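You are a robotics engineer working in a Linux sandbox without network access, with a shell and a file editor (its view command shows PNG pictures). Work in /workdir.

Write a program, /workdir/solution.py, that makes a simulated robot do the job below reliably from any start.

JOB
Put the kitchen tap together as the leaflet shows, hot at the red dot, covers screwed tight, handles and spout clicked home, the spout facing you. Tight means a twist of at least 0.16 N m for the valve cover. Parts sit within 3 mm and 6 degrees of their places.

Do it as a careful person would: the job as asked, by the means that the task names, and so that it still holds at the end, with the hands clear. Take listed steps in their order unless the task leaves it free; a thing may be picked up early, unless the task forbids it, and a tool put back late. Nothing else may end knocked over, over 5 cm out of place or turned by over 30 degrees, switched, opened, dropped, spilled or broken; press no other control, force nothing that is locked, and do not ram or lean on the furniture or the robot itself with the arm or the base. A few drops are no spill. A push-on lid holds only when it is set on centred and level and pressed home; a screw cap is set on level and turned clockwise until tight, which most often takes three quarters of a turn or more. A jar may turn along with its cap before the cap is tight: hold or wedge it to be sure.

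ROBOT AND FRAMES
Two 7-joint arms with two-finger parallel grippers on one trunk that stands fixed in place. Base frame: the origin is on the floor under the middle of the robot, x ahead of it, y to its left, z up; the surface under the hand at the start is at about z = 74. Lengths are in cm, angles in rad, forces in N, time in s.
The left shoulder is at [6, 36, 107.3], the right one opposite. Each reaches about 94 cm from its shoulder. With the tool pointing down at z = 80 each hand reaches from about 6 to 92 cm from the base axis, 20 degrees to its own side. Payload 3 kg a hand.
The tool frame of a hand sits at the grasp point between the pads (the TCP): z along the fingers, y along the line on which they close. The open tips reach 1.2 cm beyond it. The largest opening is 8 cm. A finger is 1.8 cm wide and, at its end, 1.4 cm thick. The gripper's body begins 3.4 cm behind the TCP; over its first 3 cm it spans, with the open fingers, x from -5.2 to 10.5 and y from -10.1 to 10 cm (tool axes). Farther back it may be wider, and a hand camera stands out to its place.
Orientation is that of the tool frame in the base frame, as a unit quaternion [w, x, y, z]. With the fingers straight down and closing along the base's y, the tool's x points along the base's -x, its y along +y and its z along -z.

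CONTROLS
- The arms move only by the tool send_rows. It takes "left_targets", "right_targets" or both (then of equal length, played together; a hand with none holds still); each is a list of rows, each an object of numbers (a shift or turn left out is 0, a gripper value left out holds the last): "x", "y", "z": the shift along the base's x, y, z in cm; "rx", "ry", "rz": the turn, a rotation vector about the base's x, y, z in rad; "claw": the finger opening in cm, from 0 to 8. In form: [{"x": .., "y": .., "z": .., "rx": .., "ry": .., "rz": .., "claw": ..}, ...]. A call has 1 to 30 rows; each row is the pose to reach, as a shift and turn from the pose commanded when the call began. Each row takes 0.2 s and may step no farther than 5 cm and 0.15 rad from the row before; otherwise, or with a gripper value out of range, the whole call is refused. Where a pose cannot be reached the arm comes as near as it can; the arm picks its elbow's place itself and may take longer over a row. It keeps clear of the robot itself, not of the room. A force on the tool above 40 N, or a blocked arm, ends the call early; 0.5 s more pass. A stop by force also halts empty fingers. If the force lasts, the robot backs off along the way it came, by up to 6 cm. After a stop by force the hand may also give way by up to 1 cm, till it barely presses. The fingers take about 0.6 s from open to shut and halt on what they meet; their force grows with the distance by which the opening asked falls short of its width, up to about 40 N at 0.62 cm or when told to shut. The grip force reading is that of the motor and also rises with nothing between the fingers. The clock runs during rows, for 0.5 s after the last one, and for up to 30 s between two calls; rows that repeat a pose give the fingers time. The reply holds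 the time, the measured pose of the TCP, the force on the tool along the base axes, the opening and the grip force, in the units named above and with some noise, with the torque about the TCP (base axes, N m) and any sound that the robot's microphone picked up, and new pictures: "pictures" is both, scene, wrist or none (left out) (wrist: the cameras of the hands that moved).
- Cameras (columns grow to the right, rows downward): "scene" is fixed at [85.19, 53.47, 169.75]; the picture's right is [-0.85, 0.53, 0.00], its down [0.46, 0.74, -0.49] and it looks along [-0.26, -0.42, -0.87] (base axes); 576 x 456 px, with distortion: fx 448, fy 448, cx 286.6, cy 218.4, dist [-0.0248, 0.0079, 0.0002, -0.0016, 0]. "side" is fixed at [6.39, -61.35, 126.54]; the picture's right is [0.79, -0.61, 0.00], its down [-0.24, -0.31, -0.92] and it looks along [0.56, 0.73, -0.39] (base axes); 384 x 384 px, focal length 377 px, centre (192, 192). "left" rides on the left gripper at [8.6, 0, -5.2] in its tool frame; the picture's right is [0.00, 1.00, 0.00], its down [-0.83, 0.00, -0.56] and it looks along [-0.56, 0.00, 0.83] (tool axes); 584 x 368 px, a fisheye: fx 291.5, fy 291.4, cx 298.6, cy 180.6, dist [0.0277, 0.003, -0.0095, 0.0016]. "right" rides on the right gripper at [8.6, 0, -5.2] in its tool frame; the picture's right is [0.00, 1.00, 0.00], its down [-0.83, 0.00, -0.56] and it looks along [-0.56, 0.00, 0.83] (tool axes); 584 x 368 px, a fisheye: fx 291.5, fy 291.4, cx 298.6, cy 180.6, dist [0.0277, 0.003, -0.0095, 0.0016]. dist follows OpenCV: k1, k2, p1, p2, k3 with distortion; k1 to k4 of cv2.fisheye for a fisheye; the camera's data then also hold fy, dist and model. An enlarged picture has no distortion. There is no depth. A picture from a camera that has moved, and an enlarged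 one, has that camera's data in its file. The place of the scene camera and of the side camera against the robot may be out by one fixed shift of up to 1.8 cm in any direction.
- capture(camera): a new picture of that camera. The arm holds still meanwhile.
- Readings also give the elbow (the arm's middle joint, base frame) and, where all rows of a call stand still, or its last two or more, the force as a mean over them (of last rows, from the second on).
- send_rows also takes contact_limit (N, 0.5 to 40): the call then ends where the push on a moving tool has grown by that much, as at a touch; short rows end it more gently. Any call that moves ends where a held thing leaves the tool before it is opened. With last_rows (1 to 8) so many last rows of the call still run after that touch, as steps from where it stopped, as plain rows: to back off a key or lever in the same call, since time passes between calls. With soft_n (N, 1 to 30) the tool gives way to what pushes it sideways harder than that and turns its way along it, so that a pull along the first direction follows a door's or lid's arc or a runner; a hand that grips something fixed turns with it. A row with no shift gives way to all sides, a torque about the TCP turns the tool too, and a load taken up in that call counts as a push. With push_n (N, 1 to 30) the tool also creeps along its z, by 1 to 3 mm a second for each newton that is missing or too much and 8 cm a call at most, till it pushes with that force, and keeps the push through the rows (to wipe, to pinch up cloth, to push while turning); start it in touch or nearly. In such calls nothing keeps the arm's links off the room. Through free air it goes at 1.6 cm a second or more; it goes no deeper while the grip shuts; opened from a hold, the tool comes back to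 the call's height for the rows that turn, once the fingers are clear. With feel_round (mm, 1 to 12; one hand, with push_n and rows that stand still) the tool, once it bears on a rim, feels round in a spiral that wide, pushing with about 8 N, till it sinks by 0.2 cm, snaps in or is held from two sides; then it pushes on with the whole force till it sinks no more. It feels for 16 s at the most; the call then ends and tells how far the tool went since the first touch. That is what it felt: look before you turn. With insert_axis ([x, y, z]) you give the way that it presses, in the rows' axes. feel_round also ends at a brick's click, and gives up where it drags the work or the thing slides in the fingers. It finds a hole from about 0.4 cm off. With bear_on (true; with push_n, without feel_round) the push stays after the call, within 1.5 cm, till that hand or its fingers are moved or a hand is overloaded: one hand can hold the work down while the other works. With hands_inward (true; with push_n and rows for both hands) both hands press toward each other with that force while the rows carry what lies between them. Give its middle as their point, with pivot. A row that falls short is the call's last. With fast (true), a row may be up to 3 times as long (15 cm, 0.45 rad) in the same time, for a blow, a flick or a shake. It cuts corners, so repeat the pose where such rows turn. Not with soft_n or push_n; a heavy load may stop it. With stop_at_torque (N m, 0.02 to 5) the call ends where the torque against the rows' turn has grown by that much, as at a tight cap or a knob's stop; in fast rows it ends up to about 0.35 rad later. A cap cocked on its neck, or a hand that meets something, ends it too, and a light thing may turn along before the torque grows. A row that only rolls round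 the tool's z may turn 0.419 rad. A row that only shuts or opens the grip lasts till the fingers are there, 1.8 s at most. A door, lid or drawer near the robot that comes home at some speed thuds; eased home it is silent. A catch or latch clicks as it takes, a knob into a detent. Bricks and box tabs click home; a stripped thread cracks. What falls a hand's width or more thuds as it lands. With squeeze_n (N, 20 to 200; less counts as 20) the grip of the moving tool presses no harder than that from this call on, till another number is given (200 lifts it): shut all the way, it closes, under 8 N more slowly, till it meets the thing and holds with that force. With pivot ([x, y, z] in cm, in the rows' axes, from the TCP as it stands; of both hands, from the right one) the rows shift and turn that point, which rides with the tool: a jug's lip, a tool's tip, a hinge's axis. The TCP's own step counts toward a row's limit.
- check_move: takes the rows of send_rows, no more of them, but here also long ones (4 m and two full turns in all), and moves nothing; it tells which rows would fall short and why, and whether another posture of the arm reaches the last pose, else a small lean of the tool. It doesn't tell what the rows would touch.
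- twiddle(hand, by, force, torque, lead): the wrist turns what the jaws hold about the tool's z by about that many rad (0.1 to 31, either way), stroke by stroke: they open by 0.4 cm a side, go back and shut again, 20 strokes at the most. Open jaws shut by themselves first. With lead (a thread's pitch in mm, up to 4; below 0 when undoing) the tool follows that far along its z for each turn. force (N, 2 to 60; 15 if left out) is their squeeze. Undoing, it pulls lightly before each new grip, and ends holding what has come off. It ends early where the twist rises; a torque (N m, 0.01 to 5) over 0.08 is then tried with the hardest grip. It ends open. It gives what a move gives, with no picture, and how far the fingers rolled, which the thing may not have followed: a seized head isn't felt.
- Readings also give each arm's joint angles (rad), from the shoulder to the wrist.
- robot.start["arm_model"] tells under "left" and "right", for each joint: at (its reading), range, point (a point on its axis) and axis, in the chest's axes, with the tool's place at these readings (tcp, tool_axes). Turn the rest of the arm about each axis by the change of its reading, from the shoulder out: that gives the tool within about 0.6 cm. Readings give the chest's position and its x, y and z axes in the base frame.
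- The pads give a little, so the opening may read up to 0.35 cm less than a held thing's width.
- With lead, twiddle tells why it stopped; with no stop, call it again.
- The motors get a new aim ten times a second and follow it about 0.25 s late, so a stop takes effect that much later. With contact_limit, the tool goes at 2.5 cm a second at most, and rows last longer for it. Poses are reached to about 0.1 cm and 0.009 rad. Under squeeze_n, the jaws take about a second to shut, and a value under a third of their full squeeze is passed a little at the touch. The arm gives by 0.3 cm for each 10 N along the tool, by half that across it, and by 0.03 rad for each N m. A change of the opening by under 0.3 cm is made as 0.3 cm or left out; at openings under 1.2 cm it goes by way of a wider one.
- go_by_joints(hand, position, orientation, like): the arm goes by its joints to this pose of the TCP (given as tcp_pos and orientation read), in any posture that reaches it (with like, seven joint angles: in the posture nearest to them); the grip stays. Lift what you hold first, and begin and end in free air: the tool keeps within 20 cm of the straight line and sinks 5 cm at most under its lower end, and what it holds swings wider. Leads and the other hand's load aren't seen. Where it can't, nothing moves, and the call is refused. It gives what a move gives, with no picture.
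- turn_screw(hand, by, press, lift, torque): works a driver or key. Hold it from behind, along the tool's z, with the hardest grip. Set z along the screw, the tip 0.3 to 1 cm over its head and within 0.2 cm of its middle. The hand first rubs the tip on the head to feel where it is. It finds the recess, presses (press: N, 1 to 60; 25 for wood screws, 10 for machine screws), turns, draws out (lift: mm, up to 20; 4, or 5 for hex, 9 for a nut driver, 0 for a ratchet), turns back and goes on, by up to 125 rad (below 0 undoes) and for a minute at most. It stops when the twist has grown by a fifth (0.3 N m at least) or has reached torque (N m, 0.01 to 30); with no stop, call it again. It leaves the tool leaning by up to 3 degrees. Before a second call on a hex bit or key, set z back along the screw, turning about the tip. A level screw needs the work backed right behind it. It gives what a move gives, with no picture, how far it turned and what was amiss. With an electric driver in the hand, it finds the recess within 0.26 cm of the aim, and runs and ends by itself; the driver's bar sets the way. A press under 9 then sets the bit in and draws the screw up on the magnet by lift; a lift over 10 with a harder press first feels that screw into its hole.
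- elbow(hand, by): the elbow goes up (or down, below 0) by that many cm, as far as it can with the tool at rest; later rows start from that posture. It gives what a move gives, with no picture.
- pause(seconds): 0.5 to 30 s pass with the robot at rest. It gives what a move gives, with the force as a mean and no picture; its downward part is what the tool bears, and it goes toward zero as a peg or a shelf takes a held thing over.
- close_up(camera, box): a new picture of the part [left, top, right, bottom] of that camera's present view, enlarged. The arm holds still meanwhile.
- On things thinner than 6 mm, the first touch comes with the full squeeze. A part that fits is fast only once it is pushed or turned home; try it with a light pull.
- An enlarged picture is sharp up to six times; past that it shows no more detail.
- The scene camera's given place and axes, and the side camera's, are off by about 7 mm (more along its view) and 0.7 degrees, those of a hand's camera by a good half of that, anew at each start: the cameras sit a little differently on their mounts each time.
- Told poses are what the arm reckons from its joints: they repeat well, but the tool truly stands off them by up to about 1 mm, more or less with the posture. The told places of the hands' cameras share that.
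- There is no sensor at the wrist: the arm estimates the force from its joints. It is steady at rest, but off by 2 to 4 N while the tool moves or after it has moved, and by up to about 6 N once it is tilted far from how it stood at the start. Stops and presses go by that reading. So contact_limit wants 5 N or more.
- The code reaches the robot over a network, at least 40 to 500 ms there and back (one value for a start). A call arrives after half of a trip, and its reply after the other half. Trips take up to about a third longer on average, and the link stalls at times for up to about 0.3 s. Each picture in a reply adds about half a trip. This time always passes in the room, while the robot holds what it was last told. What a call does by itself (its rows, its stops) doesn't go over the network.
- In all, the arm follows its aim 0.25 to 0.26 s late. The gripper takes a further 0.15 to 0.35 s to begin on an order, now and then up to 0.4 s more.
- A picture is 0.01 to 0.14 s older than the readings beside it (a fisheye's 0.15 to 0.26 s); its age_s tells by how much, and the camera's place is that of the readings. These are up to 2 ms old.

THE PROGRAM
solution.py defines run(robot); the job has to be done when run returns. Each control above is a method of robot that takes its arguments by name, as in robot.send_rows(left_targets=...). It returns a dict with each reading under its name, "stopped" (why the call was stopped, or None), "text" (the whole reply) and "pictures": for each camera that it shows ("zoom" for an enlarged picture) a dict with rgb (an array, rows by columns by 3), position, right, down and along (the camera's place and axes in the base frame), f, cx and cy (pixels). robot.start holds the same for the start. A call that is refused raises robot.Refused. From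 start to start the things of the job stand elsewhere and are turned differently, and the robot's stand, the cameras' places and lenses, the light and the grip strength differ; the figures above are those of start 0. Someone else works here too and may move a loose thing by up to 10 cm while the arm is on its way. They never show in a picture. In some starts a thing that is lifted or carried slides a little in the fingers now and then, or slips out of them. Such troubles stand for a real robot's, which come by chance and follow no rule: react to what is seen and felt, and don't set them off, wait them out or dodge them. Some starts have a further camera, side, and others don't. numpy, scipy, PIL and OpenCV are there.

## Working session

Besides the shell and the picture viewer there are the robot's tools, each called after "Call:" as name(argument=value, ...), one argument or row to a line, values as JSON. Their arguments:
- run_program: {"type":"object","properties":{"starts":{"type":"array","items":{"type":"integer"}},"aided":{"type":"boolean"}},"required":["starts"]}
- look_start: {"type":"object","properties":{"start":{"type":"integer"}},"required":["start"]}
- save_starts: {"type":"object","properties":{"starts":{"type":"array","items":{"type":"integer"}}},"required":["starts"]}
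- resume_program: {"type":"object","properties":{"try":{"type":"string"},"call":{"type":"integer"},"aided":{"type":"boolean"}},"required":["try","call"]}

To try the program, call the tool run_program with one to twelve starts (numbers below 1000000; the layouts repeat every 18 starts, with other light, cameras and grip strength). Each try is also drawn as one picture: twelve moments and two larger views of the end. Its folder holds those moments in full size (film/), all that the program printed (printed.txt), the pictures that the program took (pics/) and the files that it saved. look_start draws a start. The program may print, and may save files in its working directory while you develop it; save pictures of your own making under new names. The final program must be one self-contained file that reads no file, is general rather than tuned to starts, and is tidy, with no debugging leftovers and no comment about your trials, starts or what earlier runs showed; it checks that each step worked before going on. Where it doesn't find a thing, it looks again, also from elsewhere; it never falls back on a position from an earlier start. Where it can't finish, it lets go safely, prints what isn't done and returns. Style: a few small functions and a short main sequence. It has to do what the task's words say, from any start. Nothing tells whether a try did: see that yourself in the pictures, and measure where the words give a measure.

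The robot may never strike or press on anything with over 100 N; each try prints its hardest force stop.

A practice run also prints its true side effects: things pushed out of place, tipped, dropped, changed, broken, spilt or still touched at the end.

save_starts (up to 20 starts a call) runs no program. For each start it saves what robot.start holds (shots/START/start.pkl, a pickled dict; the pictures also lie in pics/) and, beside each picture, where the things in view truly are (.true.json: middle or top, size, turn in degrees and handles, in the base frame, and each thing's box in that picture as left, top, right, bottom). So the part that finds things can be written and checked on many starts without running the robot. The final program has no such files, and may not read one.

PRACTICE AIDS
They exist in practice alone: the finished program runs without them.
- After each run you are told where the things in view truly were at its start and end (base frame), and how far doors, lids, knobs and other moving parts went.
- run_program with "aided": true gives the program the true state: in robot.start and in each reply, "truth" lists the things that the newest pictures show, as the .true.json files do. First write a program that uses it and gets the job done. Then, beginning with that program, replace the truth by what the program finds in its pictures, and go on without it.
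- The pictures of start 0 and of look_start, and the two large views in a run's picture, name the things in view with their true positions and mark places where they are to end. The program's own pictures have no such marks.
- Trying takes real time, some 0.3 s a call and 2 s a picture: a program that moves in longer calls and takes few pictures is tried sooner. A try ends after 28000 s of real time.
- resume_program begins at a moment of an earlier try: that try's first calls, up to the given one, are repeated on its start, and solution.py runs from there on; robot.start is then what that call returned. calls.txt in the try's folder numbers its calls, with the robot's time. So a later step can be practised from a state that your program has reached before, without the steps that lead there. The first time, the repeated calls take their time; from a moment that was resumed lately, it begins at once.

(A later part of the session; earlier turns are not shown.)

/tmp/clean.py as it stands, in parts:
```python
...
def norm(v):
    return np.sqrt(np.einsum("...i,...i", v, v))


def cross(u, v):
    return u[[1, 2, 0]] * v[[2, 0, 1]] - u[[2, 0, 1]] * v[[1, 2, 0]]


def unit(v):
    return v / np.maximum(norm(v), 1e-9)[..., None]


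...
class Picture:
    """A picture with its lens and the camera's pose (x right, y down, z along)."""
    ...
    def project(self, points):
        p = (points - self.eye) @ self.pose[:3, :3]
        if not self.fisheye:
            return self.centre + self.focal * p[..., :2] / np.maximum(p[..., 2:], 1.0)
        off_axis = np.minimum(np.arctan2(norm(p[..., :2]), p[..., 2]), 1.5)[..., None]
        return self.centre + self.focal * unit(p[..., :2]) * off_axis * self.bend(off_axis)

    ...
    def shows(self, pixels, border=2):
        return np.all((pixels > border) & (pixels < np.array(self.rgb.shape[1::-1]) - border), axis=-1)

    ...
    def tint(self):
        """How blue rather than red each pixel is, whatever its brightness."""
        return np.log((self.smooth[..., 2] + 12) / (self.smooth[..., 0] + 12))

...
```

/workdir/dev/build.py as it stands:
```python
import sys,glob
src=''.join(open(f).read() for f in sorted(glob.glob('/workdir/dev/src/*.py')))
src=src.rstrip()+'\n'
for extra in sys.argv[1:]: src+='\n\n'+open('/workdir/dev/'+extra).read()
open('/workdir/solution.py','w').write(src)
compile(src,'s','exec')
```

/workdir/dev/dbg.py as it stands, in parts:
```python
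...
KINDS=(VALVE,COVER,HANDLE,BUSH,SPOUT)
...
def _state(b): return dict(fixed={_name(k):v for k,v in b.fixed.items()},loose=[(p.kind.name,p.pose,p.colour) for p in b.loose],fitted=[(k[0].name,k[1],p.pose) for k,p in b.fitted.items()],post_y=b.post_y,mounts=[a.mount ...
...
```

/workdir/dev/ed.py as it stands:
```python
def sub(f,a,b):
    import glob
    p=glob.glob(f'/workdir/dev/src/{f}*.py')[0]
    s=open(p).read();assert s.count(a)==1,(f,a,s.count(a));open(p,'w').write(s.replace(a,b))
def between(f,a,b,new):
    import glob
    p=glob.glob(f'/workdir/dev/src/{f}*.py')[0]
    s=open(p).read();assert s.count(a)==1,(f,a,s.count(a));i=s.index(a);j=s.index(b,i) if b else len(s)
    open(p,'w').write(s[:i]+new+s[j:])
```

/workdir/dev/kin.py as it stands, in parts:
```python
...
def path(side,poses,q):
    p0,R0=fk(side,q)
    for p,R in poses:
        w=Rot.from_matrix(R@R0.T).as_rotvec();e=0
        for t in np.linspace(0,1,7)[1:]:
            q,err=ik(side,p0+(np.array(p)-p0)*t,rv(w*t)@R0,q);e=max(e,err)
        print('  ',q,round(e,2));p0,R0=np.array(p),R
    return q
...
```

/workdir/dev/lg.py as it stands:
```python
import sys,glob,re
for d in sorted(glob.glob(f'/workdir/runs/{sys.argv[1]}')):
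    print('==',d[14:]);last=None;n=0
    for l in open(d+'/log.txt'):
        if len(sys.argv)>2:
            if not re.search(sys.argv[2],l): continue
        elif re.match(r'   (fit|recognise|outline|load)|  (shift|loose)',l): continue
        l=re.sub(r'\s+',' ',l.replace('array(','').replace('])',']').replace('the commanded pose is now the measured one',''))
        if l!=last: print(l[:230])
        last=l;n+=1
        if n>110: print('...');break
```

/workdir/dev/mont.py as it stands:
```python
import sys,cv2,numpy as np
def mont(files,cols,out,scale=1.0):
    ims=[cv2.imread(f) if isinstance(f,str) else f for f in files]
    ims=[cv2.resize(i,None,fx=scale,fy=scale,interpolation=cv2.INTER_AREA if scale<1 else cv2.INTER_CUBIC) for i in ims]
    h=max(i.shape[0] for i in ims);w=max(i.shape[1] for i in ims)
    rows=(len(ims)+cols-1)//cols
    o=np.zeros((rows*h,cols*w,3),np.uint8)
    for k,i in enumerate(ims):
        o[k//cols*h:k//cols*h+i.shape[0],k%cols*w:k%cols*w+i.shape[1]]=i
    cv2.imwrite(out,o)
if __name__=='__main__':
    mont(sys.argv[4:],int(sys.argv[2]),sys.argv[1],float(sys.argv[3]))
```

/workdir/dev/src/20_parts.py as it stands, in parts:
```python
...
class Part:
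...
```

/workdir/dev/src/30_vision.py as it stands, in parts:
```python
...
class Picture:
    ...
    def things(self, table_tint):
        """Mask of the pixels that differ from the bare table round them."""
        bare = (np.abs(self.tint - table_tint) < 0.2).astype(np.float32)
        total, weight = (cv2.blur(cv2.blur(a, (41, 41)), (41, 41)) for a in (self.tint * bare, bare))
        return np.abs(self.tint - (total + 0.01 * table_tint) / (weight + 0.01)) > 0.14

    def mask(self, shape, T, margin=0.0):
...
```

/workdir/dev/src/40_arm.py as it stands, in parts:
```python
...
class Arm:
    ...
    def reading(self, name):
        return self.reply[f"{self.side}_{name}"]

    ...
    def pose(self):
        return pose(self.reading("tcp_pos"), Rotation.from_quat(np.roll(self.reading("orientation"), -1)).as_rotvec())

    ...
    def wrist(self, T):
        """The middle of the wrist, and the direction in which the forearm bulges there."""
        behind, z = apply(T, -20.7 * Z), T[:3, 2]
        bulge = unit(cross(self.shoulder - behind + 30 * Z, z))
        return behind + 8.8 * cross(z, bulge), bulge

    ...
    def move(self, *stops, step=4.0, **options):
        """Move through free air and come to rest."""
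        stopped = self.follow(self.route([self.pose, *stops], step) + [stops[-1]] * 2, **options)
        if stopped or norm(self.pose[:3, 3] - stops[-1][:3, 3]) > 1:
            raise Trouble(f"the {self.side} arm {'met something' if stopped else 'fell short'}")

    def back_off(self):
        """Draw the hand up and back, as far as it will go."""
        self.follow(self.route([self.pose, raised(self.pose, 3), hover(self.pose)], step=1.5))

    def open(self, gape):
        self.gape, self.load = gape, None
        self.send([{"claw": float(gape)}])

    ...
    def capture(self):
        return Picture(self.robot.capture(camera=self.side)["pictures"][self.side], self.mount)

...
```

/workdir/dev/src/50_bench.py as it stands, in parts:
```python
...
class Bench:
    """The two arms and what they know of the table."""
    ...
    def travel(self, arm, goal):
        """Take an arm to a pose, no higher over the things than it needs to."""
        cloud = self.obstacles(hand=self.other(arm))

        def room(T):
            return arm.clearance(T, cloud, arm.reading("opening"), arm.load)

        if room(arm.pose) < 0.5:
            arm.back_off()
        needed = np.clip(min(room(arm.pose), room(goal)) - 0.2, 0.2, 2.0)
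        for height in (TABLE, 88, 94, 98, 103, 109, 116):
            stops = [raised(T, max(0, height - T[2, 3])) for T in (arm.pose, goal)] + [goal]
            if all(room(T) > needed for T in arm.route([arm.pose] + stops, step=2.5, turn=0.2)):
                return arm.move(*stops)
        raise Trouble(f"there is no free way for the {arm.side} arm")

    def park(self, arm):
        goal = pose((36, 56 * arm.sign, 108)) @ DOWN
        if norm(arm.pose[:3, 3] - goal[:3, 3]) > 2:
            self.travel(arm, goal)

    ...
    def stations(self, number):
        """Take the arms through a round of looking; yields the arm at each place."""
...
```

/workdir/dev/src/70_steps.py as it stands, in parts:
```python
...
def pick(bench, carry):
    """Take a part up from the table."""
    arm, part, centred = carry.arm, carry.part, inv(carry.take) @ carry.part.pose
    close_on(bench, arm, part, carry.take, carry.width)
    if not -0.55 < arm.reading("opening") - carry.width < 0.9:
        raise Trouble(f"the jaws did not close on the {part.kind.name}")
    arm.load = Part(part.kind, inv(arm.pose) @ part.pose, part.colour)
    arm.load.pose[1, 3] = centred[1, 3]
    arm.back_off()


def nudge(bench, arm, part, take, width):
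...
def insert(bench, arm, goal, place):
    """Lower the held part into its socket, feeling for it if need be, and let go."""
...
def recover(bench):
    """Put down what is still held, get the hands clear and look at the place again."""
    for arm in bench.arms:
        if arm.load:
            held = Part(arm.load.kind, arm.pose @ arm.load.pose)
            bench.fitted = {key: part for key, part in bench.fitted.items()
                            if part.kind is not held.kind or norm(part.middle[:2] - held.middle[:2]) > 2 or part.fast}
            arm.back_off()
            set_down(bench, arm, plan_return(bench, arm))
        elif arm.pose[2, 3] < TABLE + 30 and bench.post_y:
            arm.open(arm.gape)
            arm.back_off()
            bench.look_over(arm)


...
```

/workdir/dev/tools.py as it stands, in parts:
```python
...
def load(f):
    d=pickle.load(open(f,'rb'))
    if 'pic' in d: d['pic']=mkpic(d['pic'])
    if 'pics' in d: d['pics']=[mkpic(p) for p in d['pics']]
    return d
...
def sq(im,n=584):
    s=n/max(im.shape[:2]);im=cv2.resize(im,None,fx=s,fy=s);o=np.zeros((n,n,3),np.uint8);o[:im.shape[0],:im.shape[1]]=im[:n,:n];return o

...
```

View /workdir/dev/a.png

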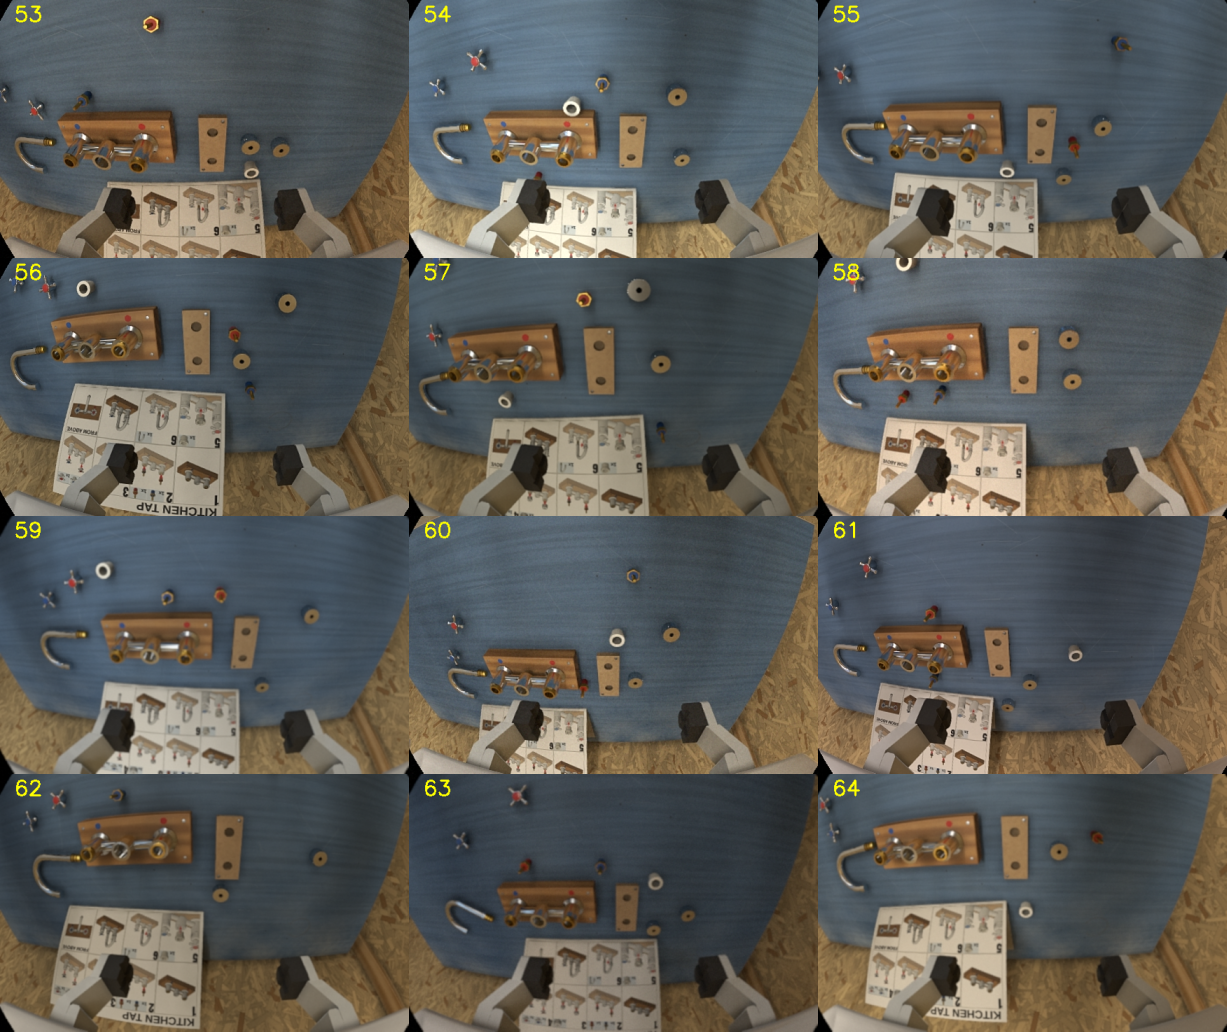

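```bash
cd /workdir/dev; cat > t24.py <<'E'
from tools import *
for s in range(18):
    d=pickle.load(open(f'/workdir/shots/{s}/start.pkl','rb'));out=[]
    p=Picture(d['pictures']['left']);t0=np.median(p.tint[:200,200:400])
    for x in (60,80,100):
        ys=np.arange(40,100,.5);pts=np.c_[np.full_like(ys,x),ys,np.full_like(ys,74)];px=p.project(pts);ok=p.shows(px)
        t=cv2.remap(p.tint.astype(np.float32),px[None].astype(np.float32),None,1)[0]
        bad=ok&(t<t0-.35);good=ok&~bad
        out.append(float(ys[good].max()) if bad.any() and good.any() else None)
    print(s,out)
E
python3 t24.py; python3 - <<'E'
import sys;sys.path.insert(0,'/workdir/dev')
from tools import *
ims=[cv2.imread(f'/workdir/runs/031_start58/pics/{n}.png') for n in ('000_scene','000_side','206_left','229_left')]
mont([sq(i) for i in ims],2,'/workdir/dev/a.png',1)
E
```

```text
0 [84.5, 85.0, 85.0]
1 [65.5, 65.5, 65.5]
2 [71.0, 71.0, 71.0]
3 [75.5, 75.5, 75.5]
4 [65.5, 65.0, 65.0]
5 [None, 70.0, 69.5]
6 [76.5, 76.5, 76.5]
7 [80.5, 80.5, 80.5]
8 [70.5, 70.5, 70.5]
9 [65.0, 65.5, 65.5]
10 [80.0, 80.0, 80.0]
11 [81.0, 81.0, 80.5]
12 [69.5, 69.5, 69.0]
13 [81.5, 86.0, 86.0]
14 [None, 66.5, 66.0]
15 [80.0, 79.5, 79.5]
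16 [None, 69.5, 69.0]
17 [None, 70.0, 70.0]
```

View /workdir/dev/a.png

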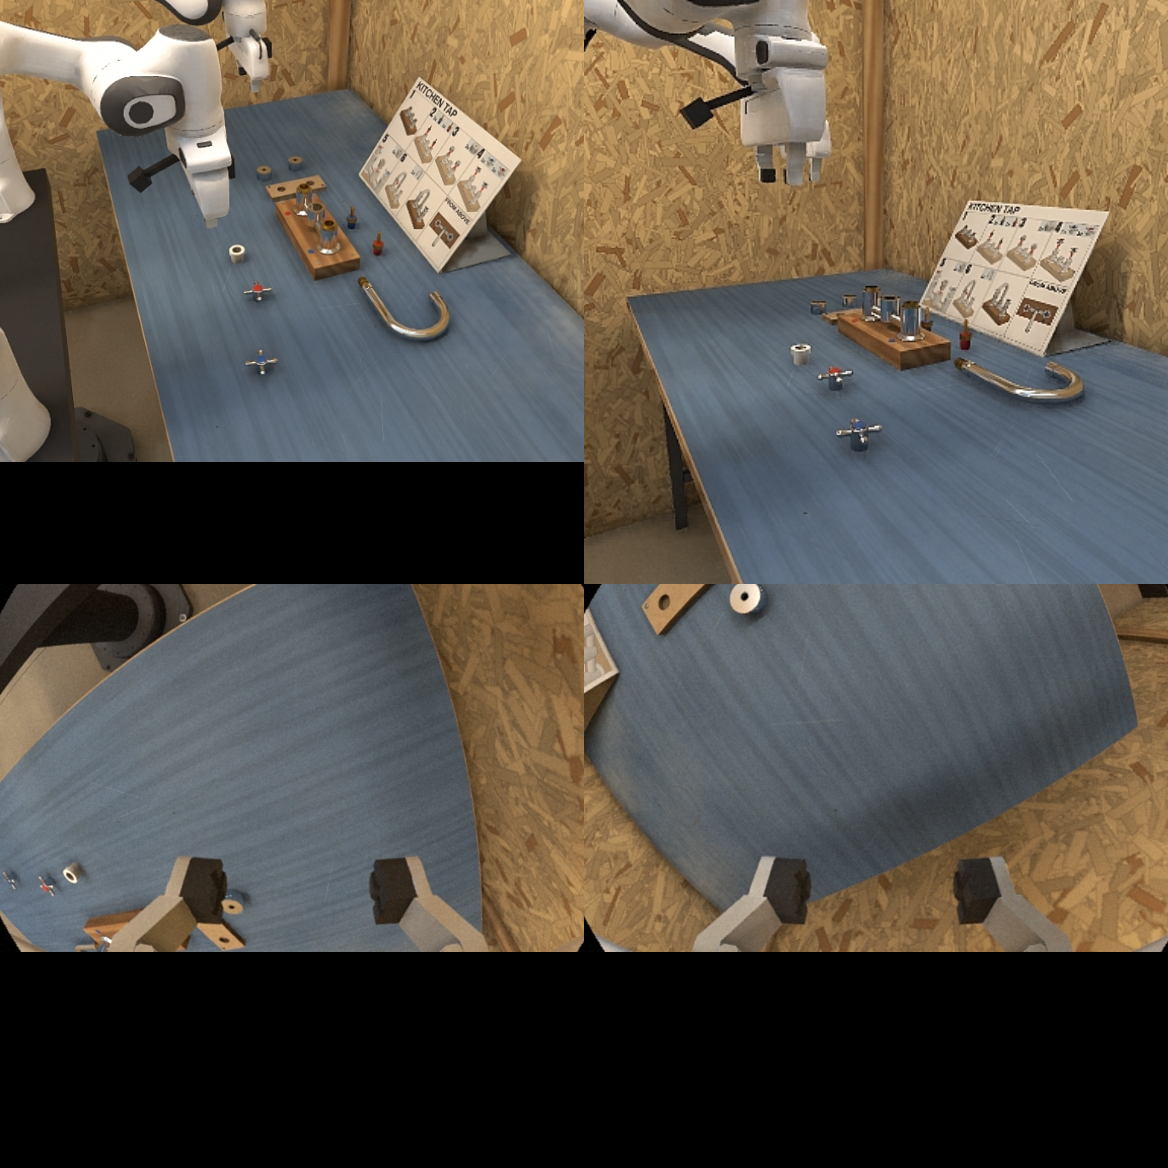

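```bash
cd /workdir/dev; python3 - <<'E'
from ed import *
sub('30','''        """Mask of the pixels that differ from the bare table round them."""
        bare = (np.abs(self.tint - table_tint) < 0.2).astype(np.float32)
        total, weight = (cv2.blur(cv2.blur(a, (41, 41)), (41, 41)) for a in (self.tint * bare, bare))
        return np.abs(self.tint - (total + 0.01 * table_tint) / (weight + 0.01)) > 0.14
''','''        """Mask of the pixels that differ in tint from the bare table round them, or glare."""
        light = self.smooth.sum(2)
        glare = light > 1.7 * np.median(light)
        bare = ((np.abs(self.tint - table_tint) < 0.2) & ~glare).astype(np.float32)
        total, weight = (cv2.blur(cv2.blur(a, (41, 41)), (41, 41)) for a in (self.tint * bare, bare))
        return glare | (np.abs(self.tint - (total + 0.01 * table_tint) / (weight + 0.01)) > 0.14)
''')
sub('40','''    def open(self, gape):''','''    def lift_elbow(self):
        """Bring the elbow back up if it has swung out to a side, where it could meet a wall."""
        sideways = unit(cross(Z, self.wrist(self.pose)[0] - self.shoulder))
        if abs((self.reading("elbow") - self.shoulder) @ sideways) > 9:
            self.reply = self.robot.elbow(hand=self.side, by=30)

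    def open(self, gape):''')
sub('50','''            arm.back_off()
        needed =''','''            arm.back_off()
        arm.lift_elbow()
        needed =''')
sub('50','pose((36, 56 * arm.sign, 108))','pose((38, 50 * arm.sign, 108))')
E
cat > m_post.py <<'E'
_STATE=sorted(__import__('glob').glob('/workdir/runs/031_start58/*_state.pkl'))[2]
def _run(robot):
    d=_pk.load(open(_STATE,'rb'));KD={k.name:k for k in KINDS}
    robot._r.start['pictures']={s:robot.capture(camera=s)['pictures'][s] for s in ('left','right')}
    b=Bench(robot);b.fixed={globals()[k]:v for k,v in d['fixed'].items()};b.post_y=d['post_y']
    b.loose=[Part(KD[k],T,c) for k,T,c in d['loose']]
    b.fitted={(KD[k],pl):Part(KD[k],T,fast=True) for k,pl,T in d['fitted']}
    for a,m,t in zip(b.arms,d['mounts'],d['tints']): a.mount,a.table_tint=m,t
    a=b.arms[0];print('The start',a.reading('elbow'),a.reading('joint angles'))
    a.lift_elbow();print('The reply',a.reply['text'])
    for n in (2,2,1,2):
        for arm in b.stations(n): pass
    b.park(b.arms[1])
E
python3 build.py dbg.py m_post.py
```

```text
(no output)
```

Call:
resume_program(
  try="031_start58",
  call=206,
)

```text
start 58: the program ran to its end; ended at 633 s after 60 calls; force stops 0; side effects: none; picture: runs/035_start58/film.png
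truly, at the start (base frame, cm): hot tap valve middle [86.1, -15.3, 77.0], turned 139.0 degrees; cold tap valve middle [84.6, -4.3, 77.0], turned 180.0 degrees; spout bush middle [55.5, -6.2, 75.4], turned -160.0 degrees; valve cover middle [81.1, 25.4, 75.3], turned 35.0 degrees; hot tap handle middle [56.1, -19.7, 75.6], turned -100.0 degrees; valve cover middle [71.6, 23.6, 75.3], turned 119.0 degrees; cold tap handle middle [51.0, -38.0, 75.6], turned 77.0 degrees; tap spout middle [84.3, -33.0, 75.2], turned -126.0 degrees
truly, at the end (base frame, cm): hot tap valve middle [74.5, 1.5, 85.5], turned 150.0 degrees; cold tap valve middle [74.5, -13.5, 85.5], turned 90.0 degrees; spout bush middle [55.5, -6.2, 75.4], turned -160.0 degrees; valve cover middle [74.5, 1.5, 85.1], turned 14.0 degrees; hot tap handle middle [56.1, -19.7, 75.6], turned -100.0 degrees; valve cover middle [71.6, 23.6, 75.3], turned 119.0 degrees; cold tap handle middle [51.0, -38.0, 75.6], turned 77.0 degrees; tap spout middle [84.3, -33.0, 75.2], turned -126.0 degrees
The start [-11.4, 49.0, 131.7] [0.363, -0.887, -0.81, 2.576, -0.614, 1.323, -0.045]
The reply time_s: 469.4
left_tcp_pos: [35.98, 55.97, 108.01]
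left_orientation: [-0.001, -0.002, 1.0, -0.002]
left_ft_force: [0.4, 0.9, -2.7]
left_torque: [-0.22, -0.03, -0.21]
left_opening: 5.14
left_grasp_force: 0.0
left_joint angles: [-0.148, -0.644, -0.398, 2.609, -0.255, 1.154, -0.363]
left_elbow: [-7.2, 37.3, 137.11]
left hand out of reach, approached as far as the arm can: row 1
right_tcp_pos: [66.14, -43.7, 102.15]
right_orientation: [-0.087, 0.482, 0.87, 0.048]
right_ft_force: [0.2, 0.3, -0.6]
right_torque: [0.06, 0.01, 0.12]
right_opening: 3.59
right_grasp_force: 0.0
right_joint angles: [-0.045, 0.297, -0.138, 1.784, 0.201, 1.206, 0.747]
right_elbow: [22.98, -37.9, 135.1]
chest position: [0.0, -0.02, 107.29]
chest axes: [[1.0, -0.0001, -0.0001], [0.0001, 1.0, 0.0002], [0.0001, -0.0002, 1.0]]
```

```bash
cd /workdir/dev; cat > jl.py <<'E'
import sys,json,glob,numpy as np
np.set_printoptions(precision=2,suppress=True,linewidth=170)
for d in sorted(glob.glob('/workdir/runs/'+sys.argv[1])):
    rows=[json.loads(l) for l in open(d+'/joints.txt')];out=[]
    for n,s,p,e,q in rows:
        sh=np.array([6,36 if s=='left' else -36]);a=np.array(p[:2])-sh;a/=np.linalg.norm(a);off=(np.array(e[:2])-sh)@[-a[1],a[0]]
        out.append((s,off,e[1],q[0]))
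        if len(sys.argv)>2: print(n,s[0],np.round(p),round(off,1),np.array(q))
    print(d[14:],[(s,round(max(abs(o[1]) for o in out if o[0]==s),1),round(max(abs(o[2]) for o in out if o[0]==s),1),round(max(abs(o[3]) for o in out if o[0]==s),2)) for s in {o[0] for o in out}],open(d+'/calls.txt').read().count('elbow'))
E
python3 jl.py 035_start58 1; grep elbow ../runs/035_start58/calls.txt | tr '\n' ';'
```

```text
3 l [ 36.  56. 108.] 8.4 [-0.15 -0.64 -0.4   2.61 -0.26  1.15 -0.36]
4 r [ 38. -50. 108.] -5.5 [-0.13 -0.65 -0.25  2.64 -0.17  1.14 -0.27]
5 l [ 49.  34. 104.] 7.8 [ 0.61 -0.46 -0.54  2.6  -0.48  0.84 -2.15]
6 l [ 49.  34. 104.] 7.6 [ 0.61 -0.45 -0.53  2.59 -0.48  0.85 -2.15]
7 l [71.  5. 96.] -5.0 [ 0.75  0.66 -0.36  1.44  0.09  1.06 -1.71]
8 l [77. 18. 99.] -4.5 [ 0.57  0.5  -0.35  1.72 -0.09  0.61 -2.49]
9 l [ 70.  35. 101.] -5.9 [ 0.65  0.38 -0.71  1.84  0.38  0.98 -0.59]
10 l [ 66.  44. 102.] -7.7 [ 0.63  0.45 -0.93  1.77  0.51  1.29  0.55]
11 l [ 38.  50. 108.] 20.1 [ 0.49 -0.9  -0.77  2.61 -0.6   1.32  0.13]
12 r [ 49. -34. 104.] -6.6 [ 0.55 -0.44 -0.47  2.6  -0.44  0.83 -2.18]
13 r [ 49. -34. 104.] -6.7 [ 0.55 -0.44 -0.47  2.6  -0.44  0.83 -2.18]
14 r [71. -5. 96.] 4.2 [ 0.7   0.66 -0.3   1.43  0.04  1.06 -1.68]
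15 r [ 77. -18.  99.] 3.4 [ 0.49  0.49 -0.25  1.72 -0.16  0.62 -2.44]
16 r [ 70. -35. 101.] 4.7 [ 0.56  0.35 -0.61  1.85  0.33  0.96 -0.55]
17 r [ 66. -44. 102.] 6.8 [ 0.58  0.42 -0.86  1.77  0.47  1.28  0.57]
18 r [ 38. -50. 108.] -18.6 [ 0.43 -0.87 -0.72  2.62 -0.56  1.29  0.08]
19 l [ 38.  50. 108.] 6.5 [-0.08 -0.66 -0.3   2.64 -0.2   1.15 -0.23]
20 l [ 49.  34. 104.] 7.6 [ 0.61 -0.46 -0.53  2.59 -0.47  0.85 -2.17]
21 l [ 49.  34. 104.] 7.7 [ 0.6  -0.46 -0.53  2.6  -0.47  0.84 -2.15]
22 l [71.  5. 96.] -4.9 [ 0.75  0.66 -0.36  1.44  0.08  1.06 -1.71]
23 l [77. 18. 99.] -4.4 [ 0.57  0.51 -0.34  1.71 -0.1   0.62 -2.48]
24 l [ 70.  35. 101.] -5.8 [ 0.64  0.38 -0.7   1.84  0.37  0.97 -0.58]
25 l [ 66.  44. 102.] -7.9 [ 0.64  0.46 -0.94  1.76  0.52  1.3   0.54]
26 l [ 38.  50. 108.] 19.9 [ 0.48 -0.9  -0.76  2.61 -0.59  1.31  0.11]
27 r [ 38. -50. 108.] -6.1 [-0.11 -0.67 -0.28  2.65 -0.18  1.14 -0.25]
28 r [ 49. -34. 104.] -7.2 [ 0.58 -0.45 -0.5   2.6  -0.46  0.83 -2.18]
29 r [ 49. -34. 104.] -7.1 [ 0.57 -0.45 -0.5   2.6  -0.46  0.84 -2.17]
30 r [71. -5. 96.] 4.6 [ 0.73  0.66 -0.34  1.43  0.07  1.06 -1.7 ]
31 r [ 77. -18.  99.] 4.2 [ 0.56  0.5  -0.32  1.72 -0.11  0.61 -2.48]
32 r [ 70. -35. 101.] 5.5 [ 0.62  0.37 -0.68  1.84  0.37  0.97 -0.57]
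33 r [ 66. -44. 102.] 7.3 [ 0.61  0.43 -0.9   1.77  0.49  1.28  0.56]
34 r [ 38. -50. 108.] -19.4 [ 0.46 -0.89 -0.75  2.62 -0.58  1.3   0.1 ]
35 l [ 38.  50. 108.] 5.0 [-0.16 -0.65 -0.23  2.65 -0.15  1.14 -0.28]
36 l [ 47.  19. 100.] -0.6 [ 0.37 -0.16  0.08  2.42 -0.17  1.   -0.86]
37 l [79. 13. 97.] 0.4 [ 0.27  0.83  0.04  1.09 -0.03  1.23 -0.78]
38 l [ 76.  38. 100.] -1.8 [ 0.11  0.65 -0.18  1.29  0.11  1.36 -0.05]
39 l [ 47.  47. 102.] 1.7 [ 0.04 -0.22 -0.25  2.41 -0.19  1.11 -0.54]
40 l [ 38.  50. 108.] 6.8 [-0.07 -0.67 -0.31  2.64 -0.21  1.15 -0.24]
41 r [ 38. -50. 108.] -3.7 [-0.23 -0.65 -0.17  2.65 -0.12  1.13 -0.31]
42 r [ 47. -18. 100.] 0.9 [ 0.3  -0.16  0.15  2.41 -0.16  1.   -0.87]
43 r [ 79. -13.  97.] -0.9 [ 0.24  0.82  0.09  1.1  -0.07  1.22 -0.76]
44 r [ 76. -38. 100.] 1.4 [ 0.07  0.65 -0.13  1.29  0.08  1.36 -0.04]
45 r [ 47. -47. 102.] -1.2 [-0.02 -0.21 -0.2   2.41 -0.17  1.11 -0.55]
46 r [ 38. -50. 108.] -5.0 [-0.16 -0.65 -0.23  2.65 -0.15  1.14 -0.28]
47 l [ 49.  34. 104.] 7.5 [ 0.61 -0.45 -0.53  2.59 -0.47  0.85 -2.15]
48 l [ 49.  34. 104.] 7.6 [ 0.61 -0.46 -0.53  2.6  -0.47  0.85 -2.15]
49 l [71.  5. 96.] -5.0 [ 0.75  0.67 -0.37  1.43  0.09  1.06 -1.71]
50 l [77. 18. 99.] -4.4 [ 0.57  0.51 -0.34  1.71 -0.09  0.61 -2.5 ]
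51 l [ 70.  35. 101.] -5.8 [ 0.65  0.38 -0.71  1.84  0.38  0.98 -0.58]
52 l [ 66.  44. 102.] -8.1 [ 0.65  0.46 -0.96  1.76  0.53  1.3   0.54]
53 l [ 38.  50. 108.] 20.3 [ 0.5  -0.91 -0.77  2.61 -0.6   1.32  0.12]
54 r [ 49. -34. 104.] -6.2 [ 0.52 -0.44 -0.44  2.6  -0.42  0.83 -2.2 ]
55 r [ 49. -35. 104.] -6.2 [ 0.52 -0.43 -0.44  2.59 -0.41  0.84 -2.2 ]
56 r [71. -5. 96.] 4.1 [ 0.69  0.65 -0.29  1.44  0.03  1.05 -1.68]
57 r [ 77. -18.  99.] 3.6 [ 0.51  0.49 -0.27  1.72 -0.15  0.61 -2.45]
58 r [ 70. -35. 101.] 4.6 [ 0.55  0.35 -0.59  1.84  0.33  0.96 -0.55]
59 r [ 66. -44. 102.] 6.7 [ 0.57  0.42 -0.85  1.77  0.47  1.28  0.57]
60 r [ 38. -50. 108.] -18.3 [ 0.42 -0.85 -0.71  2.62 -0.55  1.28  0.07]
035_start58 [('right', np.float64(19.4), 50.2, 0.73), ('left', np.float64(20.3), 51.2, 0.75)] 5
209 469.4 s elbow;225 516.3 s elbow;233 539.2 s elbow;241 562.2 s elbow;247 577.2 s elbow;
```

```bash
cd /workdir/dev; python3 - <<'E'
from ed import *
sub('50','''        arm.lift_elbow()
        needed =''','''        needed =''')
sub('50','''                return arm.move(*stops)
''','''                arm.move(*stops)
                return arm.lift_elbow()
''')
sub('70','''    for arm in bench.arms:
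        if arm.load:
            held''','''    for arm in bench.arms:
        arm.lift_elbow()
        if arm.load:
            held''')
E
python3 lg.py 031_start55 | head -40; grep -n outline ../runs/031_start55/log.txt; ls ../runs/031_start55/pics | grep -E "(left|right).png" | tr '\n' ' '
```

```text
== 031_start55
SURVEY 0 
PLAN #75 valve hot [73.7 22.1 74. 0. ] ('left', 2.2, [73.7, 22.1, 77.5, -0. , -0. , -0.9], [69.4, 1.4, 86. , -0. , -0. , -1.6], 0) cpu 0.9 
 push 8 left -0.0 off [-0.02 -0.01] F [-0.5, -1.7, 1.3] True 
 seen valve True (0.05, 1) 
PLAN #96 valve cold [51.3 27.9 74. 0. ] ('right', 2.2, [51.2, 27.7, 77.5, 0.2, -0.1, 1. ], [ 69.5, -13.7, 86. , 0.2, 0. , 1.6], 0) cpu 1.1 
 LOAD True 2.18 [-0. 0.03 0.18] [ 0. -0. -0.01] true-fit None 
 push 8 left 0.03 off [-0.03 0.03] F [-1.1, 0.0, 0.5] True 
 seen valve True (-0.07, 0) 
PLAN #118 cover [69. 27.7 74. 0. ] ('left', 3.8, [69. , 27.7, 76. , -0. , -0. , -0.9], [69.4, 1.4, 85.8, -0. , -0. , -1.3], 0) cpu 1.6 
 # 128 send_ro 252.7 heard: thud STOP the held thing left the tool; the commanded pose is now the 
Trying again: the cover slipped out of the fingers. 
PLAN #137 cover [84.7 21.3 74. 0. ] ('left', 3.8, [84.7, 21.3, 76. , -0. , -0.2, -0.2], [69.3, 1.5, 85.8, -0.2, -0. , -1.3], 0) cpu 1.7 
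 LOAD True 3.74 [-0.05 -0.05 -0. ] [-0. -0. -0.06] true-fit None 
 push 8 left 0.55 off [0.1 0.08] F [3.3, -0.9, -1.0] True 
 seen cover False (0.5, -3) 
 touch screw_tight left [69.4 1.4 86.2 -0. -0. 0. -1.2] 
 # 161 twiddle 382.8 fingers rolled: 18.675 
 # 162 twiddle 406.8 fingers rolled: 0.192 STOP the twist at the wrist rose to the torque asked for 
 seen cover True (0.06, -1) 
SURVEY 1 
SURVEY 2 
SURVEY 3 
SURVEY 4 
SURVEY 5 
Stopped: the cover is nowhere to be seen. Not done: cold cover, hot handle, cold handle, middle bush, middle spout 
cpu 49 
1:   outline (6, 13.5) 0.91 [69.19 -5.79 74.    0.   -0.  ]
2:   outline (7.7, 3) 0.95 [72.39 14.8  74.    0.    1.15]
3:   outline (14.9, 21) 0.73 [86.19 -6.61 74.    0.   -0.57]
6:   outline (7.7, 3) 0.96 [72.39 14.8  74.    0.   -0.57]
7:   outline (14.9, 21) 0.73 [86.59 -6.4  74.    0.    0.57]
000_left.png 000_right.png 003_left.png 006_left.png 008_left.png 013_right.png 015_right.png 018_right.png 066_left.png 071_left.png 079_left.png 084_right.png 089_right.png 092_right.png 098_left.png 124_right.png 149_left.png 161_left.png 164_left.png 166_left.png 170_left.png 203_left.png 206_left.png 208_left.png 211_left.png 214_right.png 216_right.png 218_right.png 220_right.png 225_left.png 227_left.png 229_left.png 232_left.png 237_right.png 239_right.png 241_right.png 244_right.png 247_left.png 250_left.png 252_left.png 255_right.png 257_right.png 260_right.png 265_left.png 268_left.png 270_left.png 272_left.png 275_right.png 277_right.png 279_right.png 281_right.png 286_left.png 288_left.png 290_left.png 293_left.png 298_right.png 300_right.png 302_right.png 305_right.png 
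```

View /workdir/runs/031_start55/film.png

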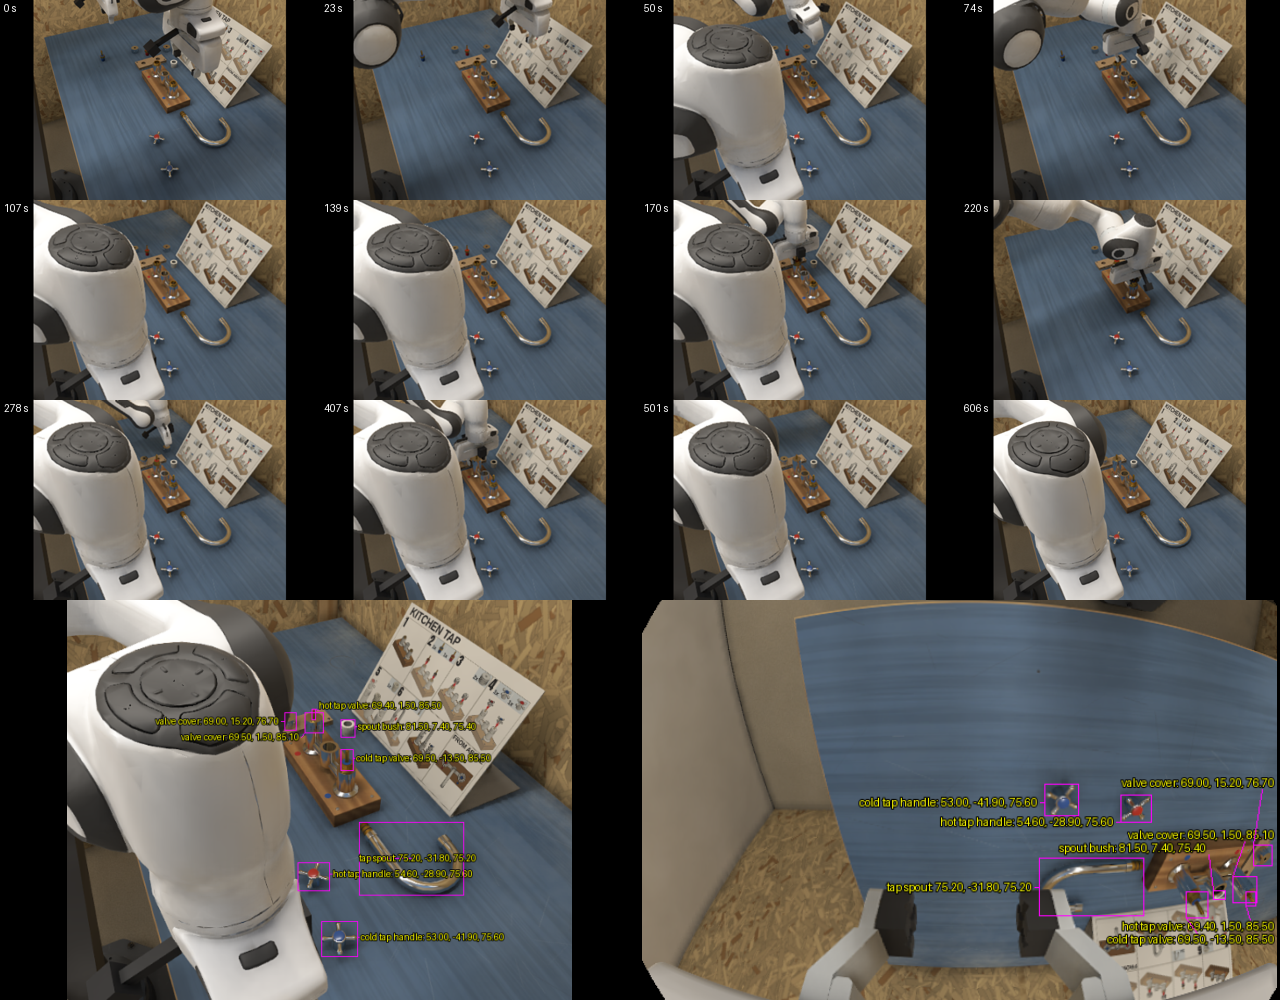

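```bash
cd /workdir/dev; python3 - <<'E'
from tools import *
ims=[cv2.imread(f'/workdir/runs/031_start55/pics/{n}.png') for n in ('161_left','164_left','166_left','208_left')]
mont(ims,2,'/workdir/dev/a.png',1.1)
E
grep -h "heard: thud" ../runs/0[12]*/log.txt ../runs/031*/log.txt | wc -l;  grep -h "left the tool" ../runs/0[12]*/log.txt ../runs/031*/log.txt | wc -l; sed -n '120,130p' ../runs/031_start55/calls.txt
```

```text
27
36
120 239.0 s send_rows
121 239.2 s capture
122 239.6 s close_up
123 242.8 s send_rows
124 243.1 s close_up
125 246.4 s send_rows
126 248.5 s send_rows
127 250.6 s send_rows
128 252.7 s send_rows
129 254.1 s send_rows
130 256.2 s send_rows
```

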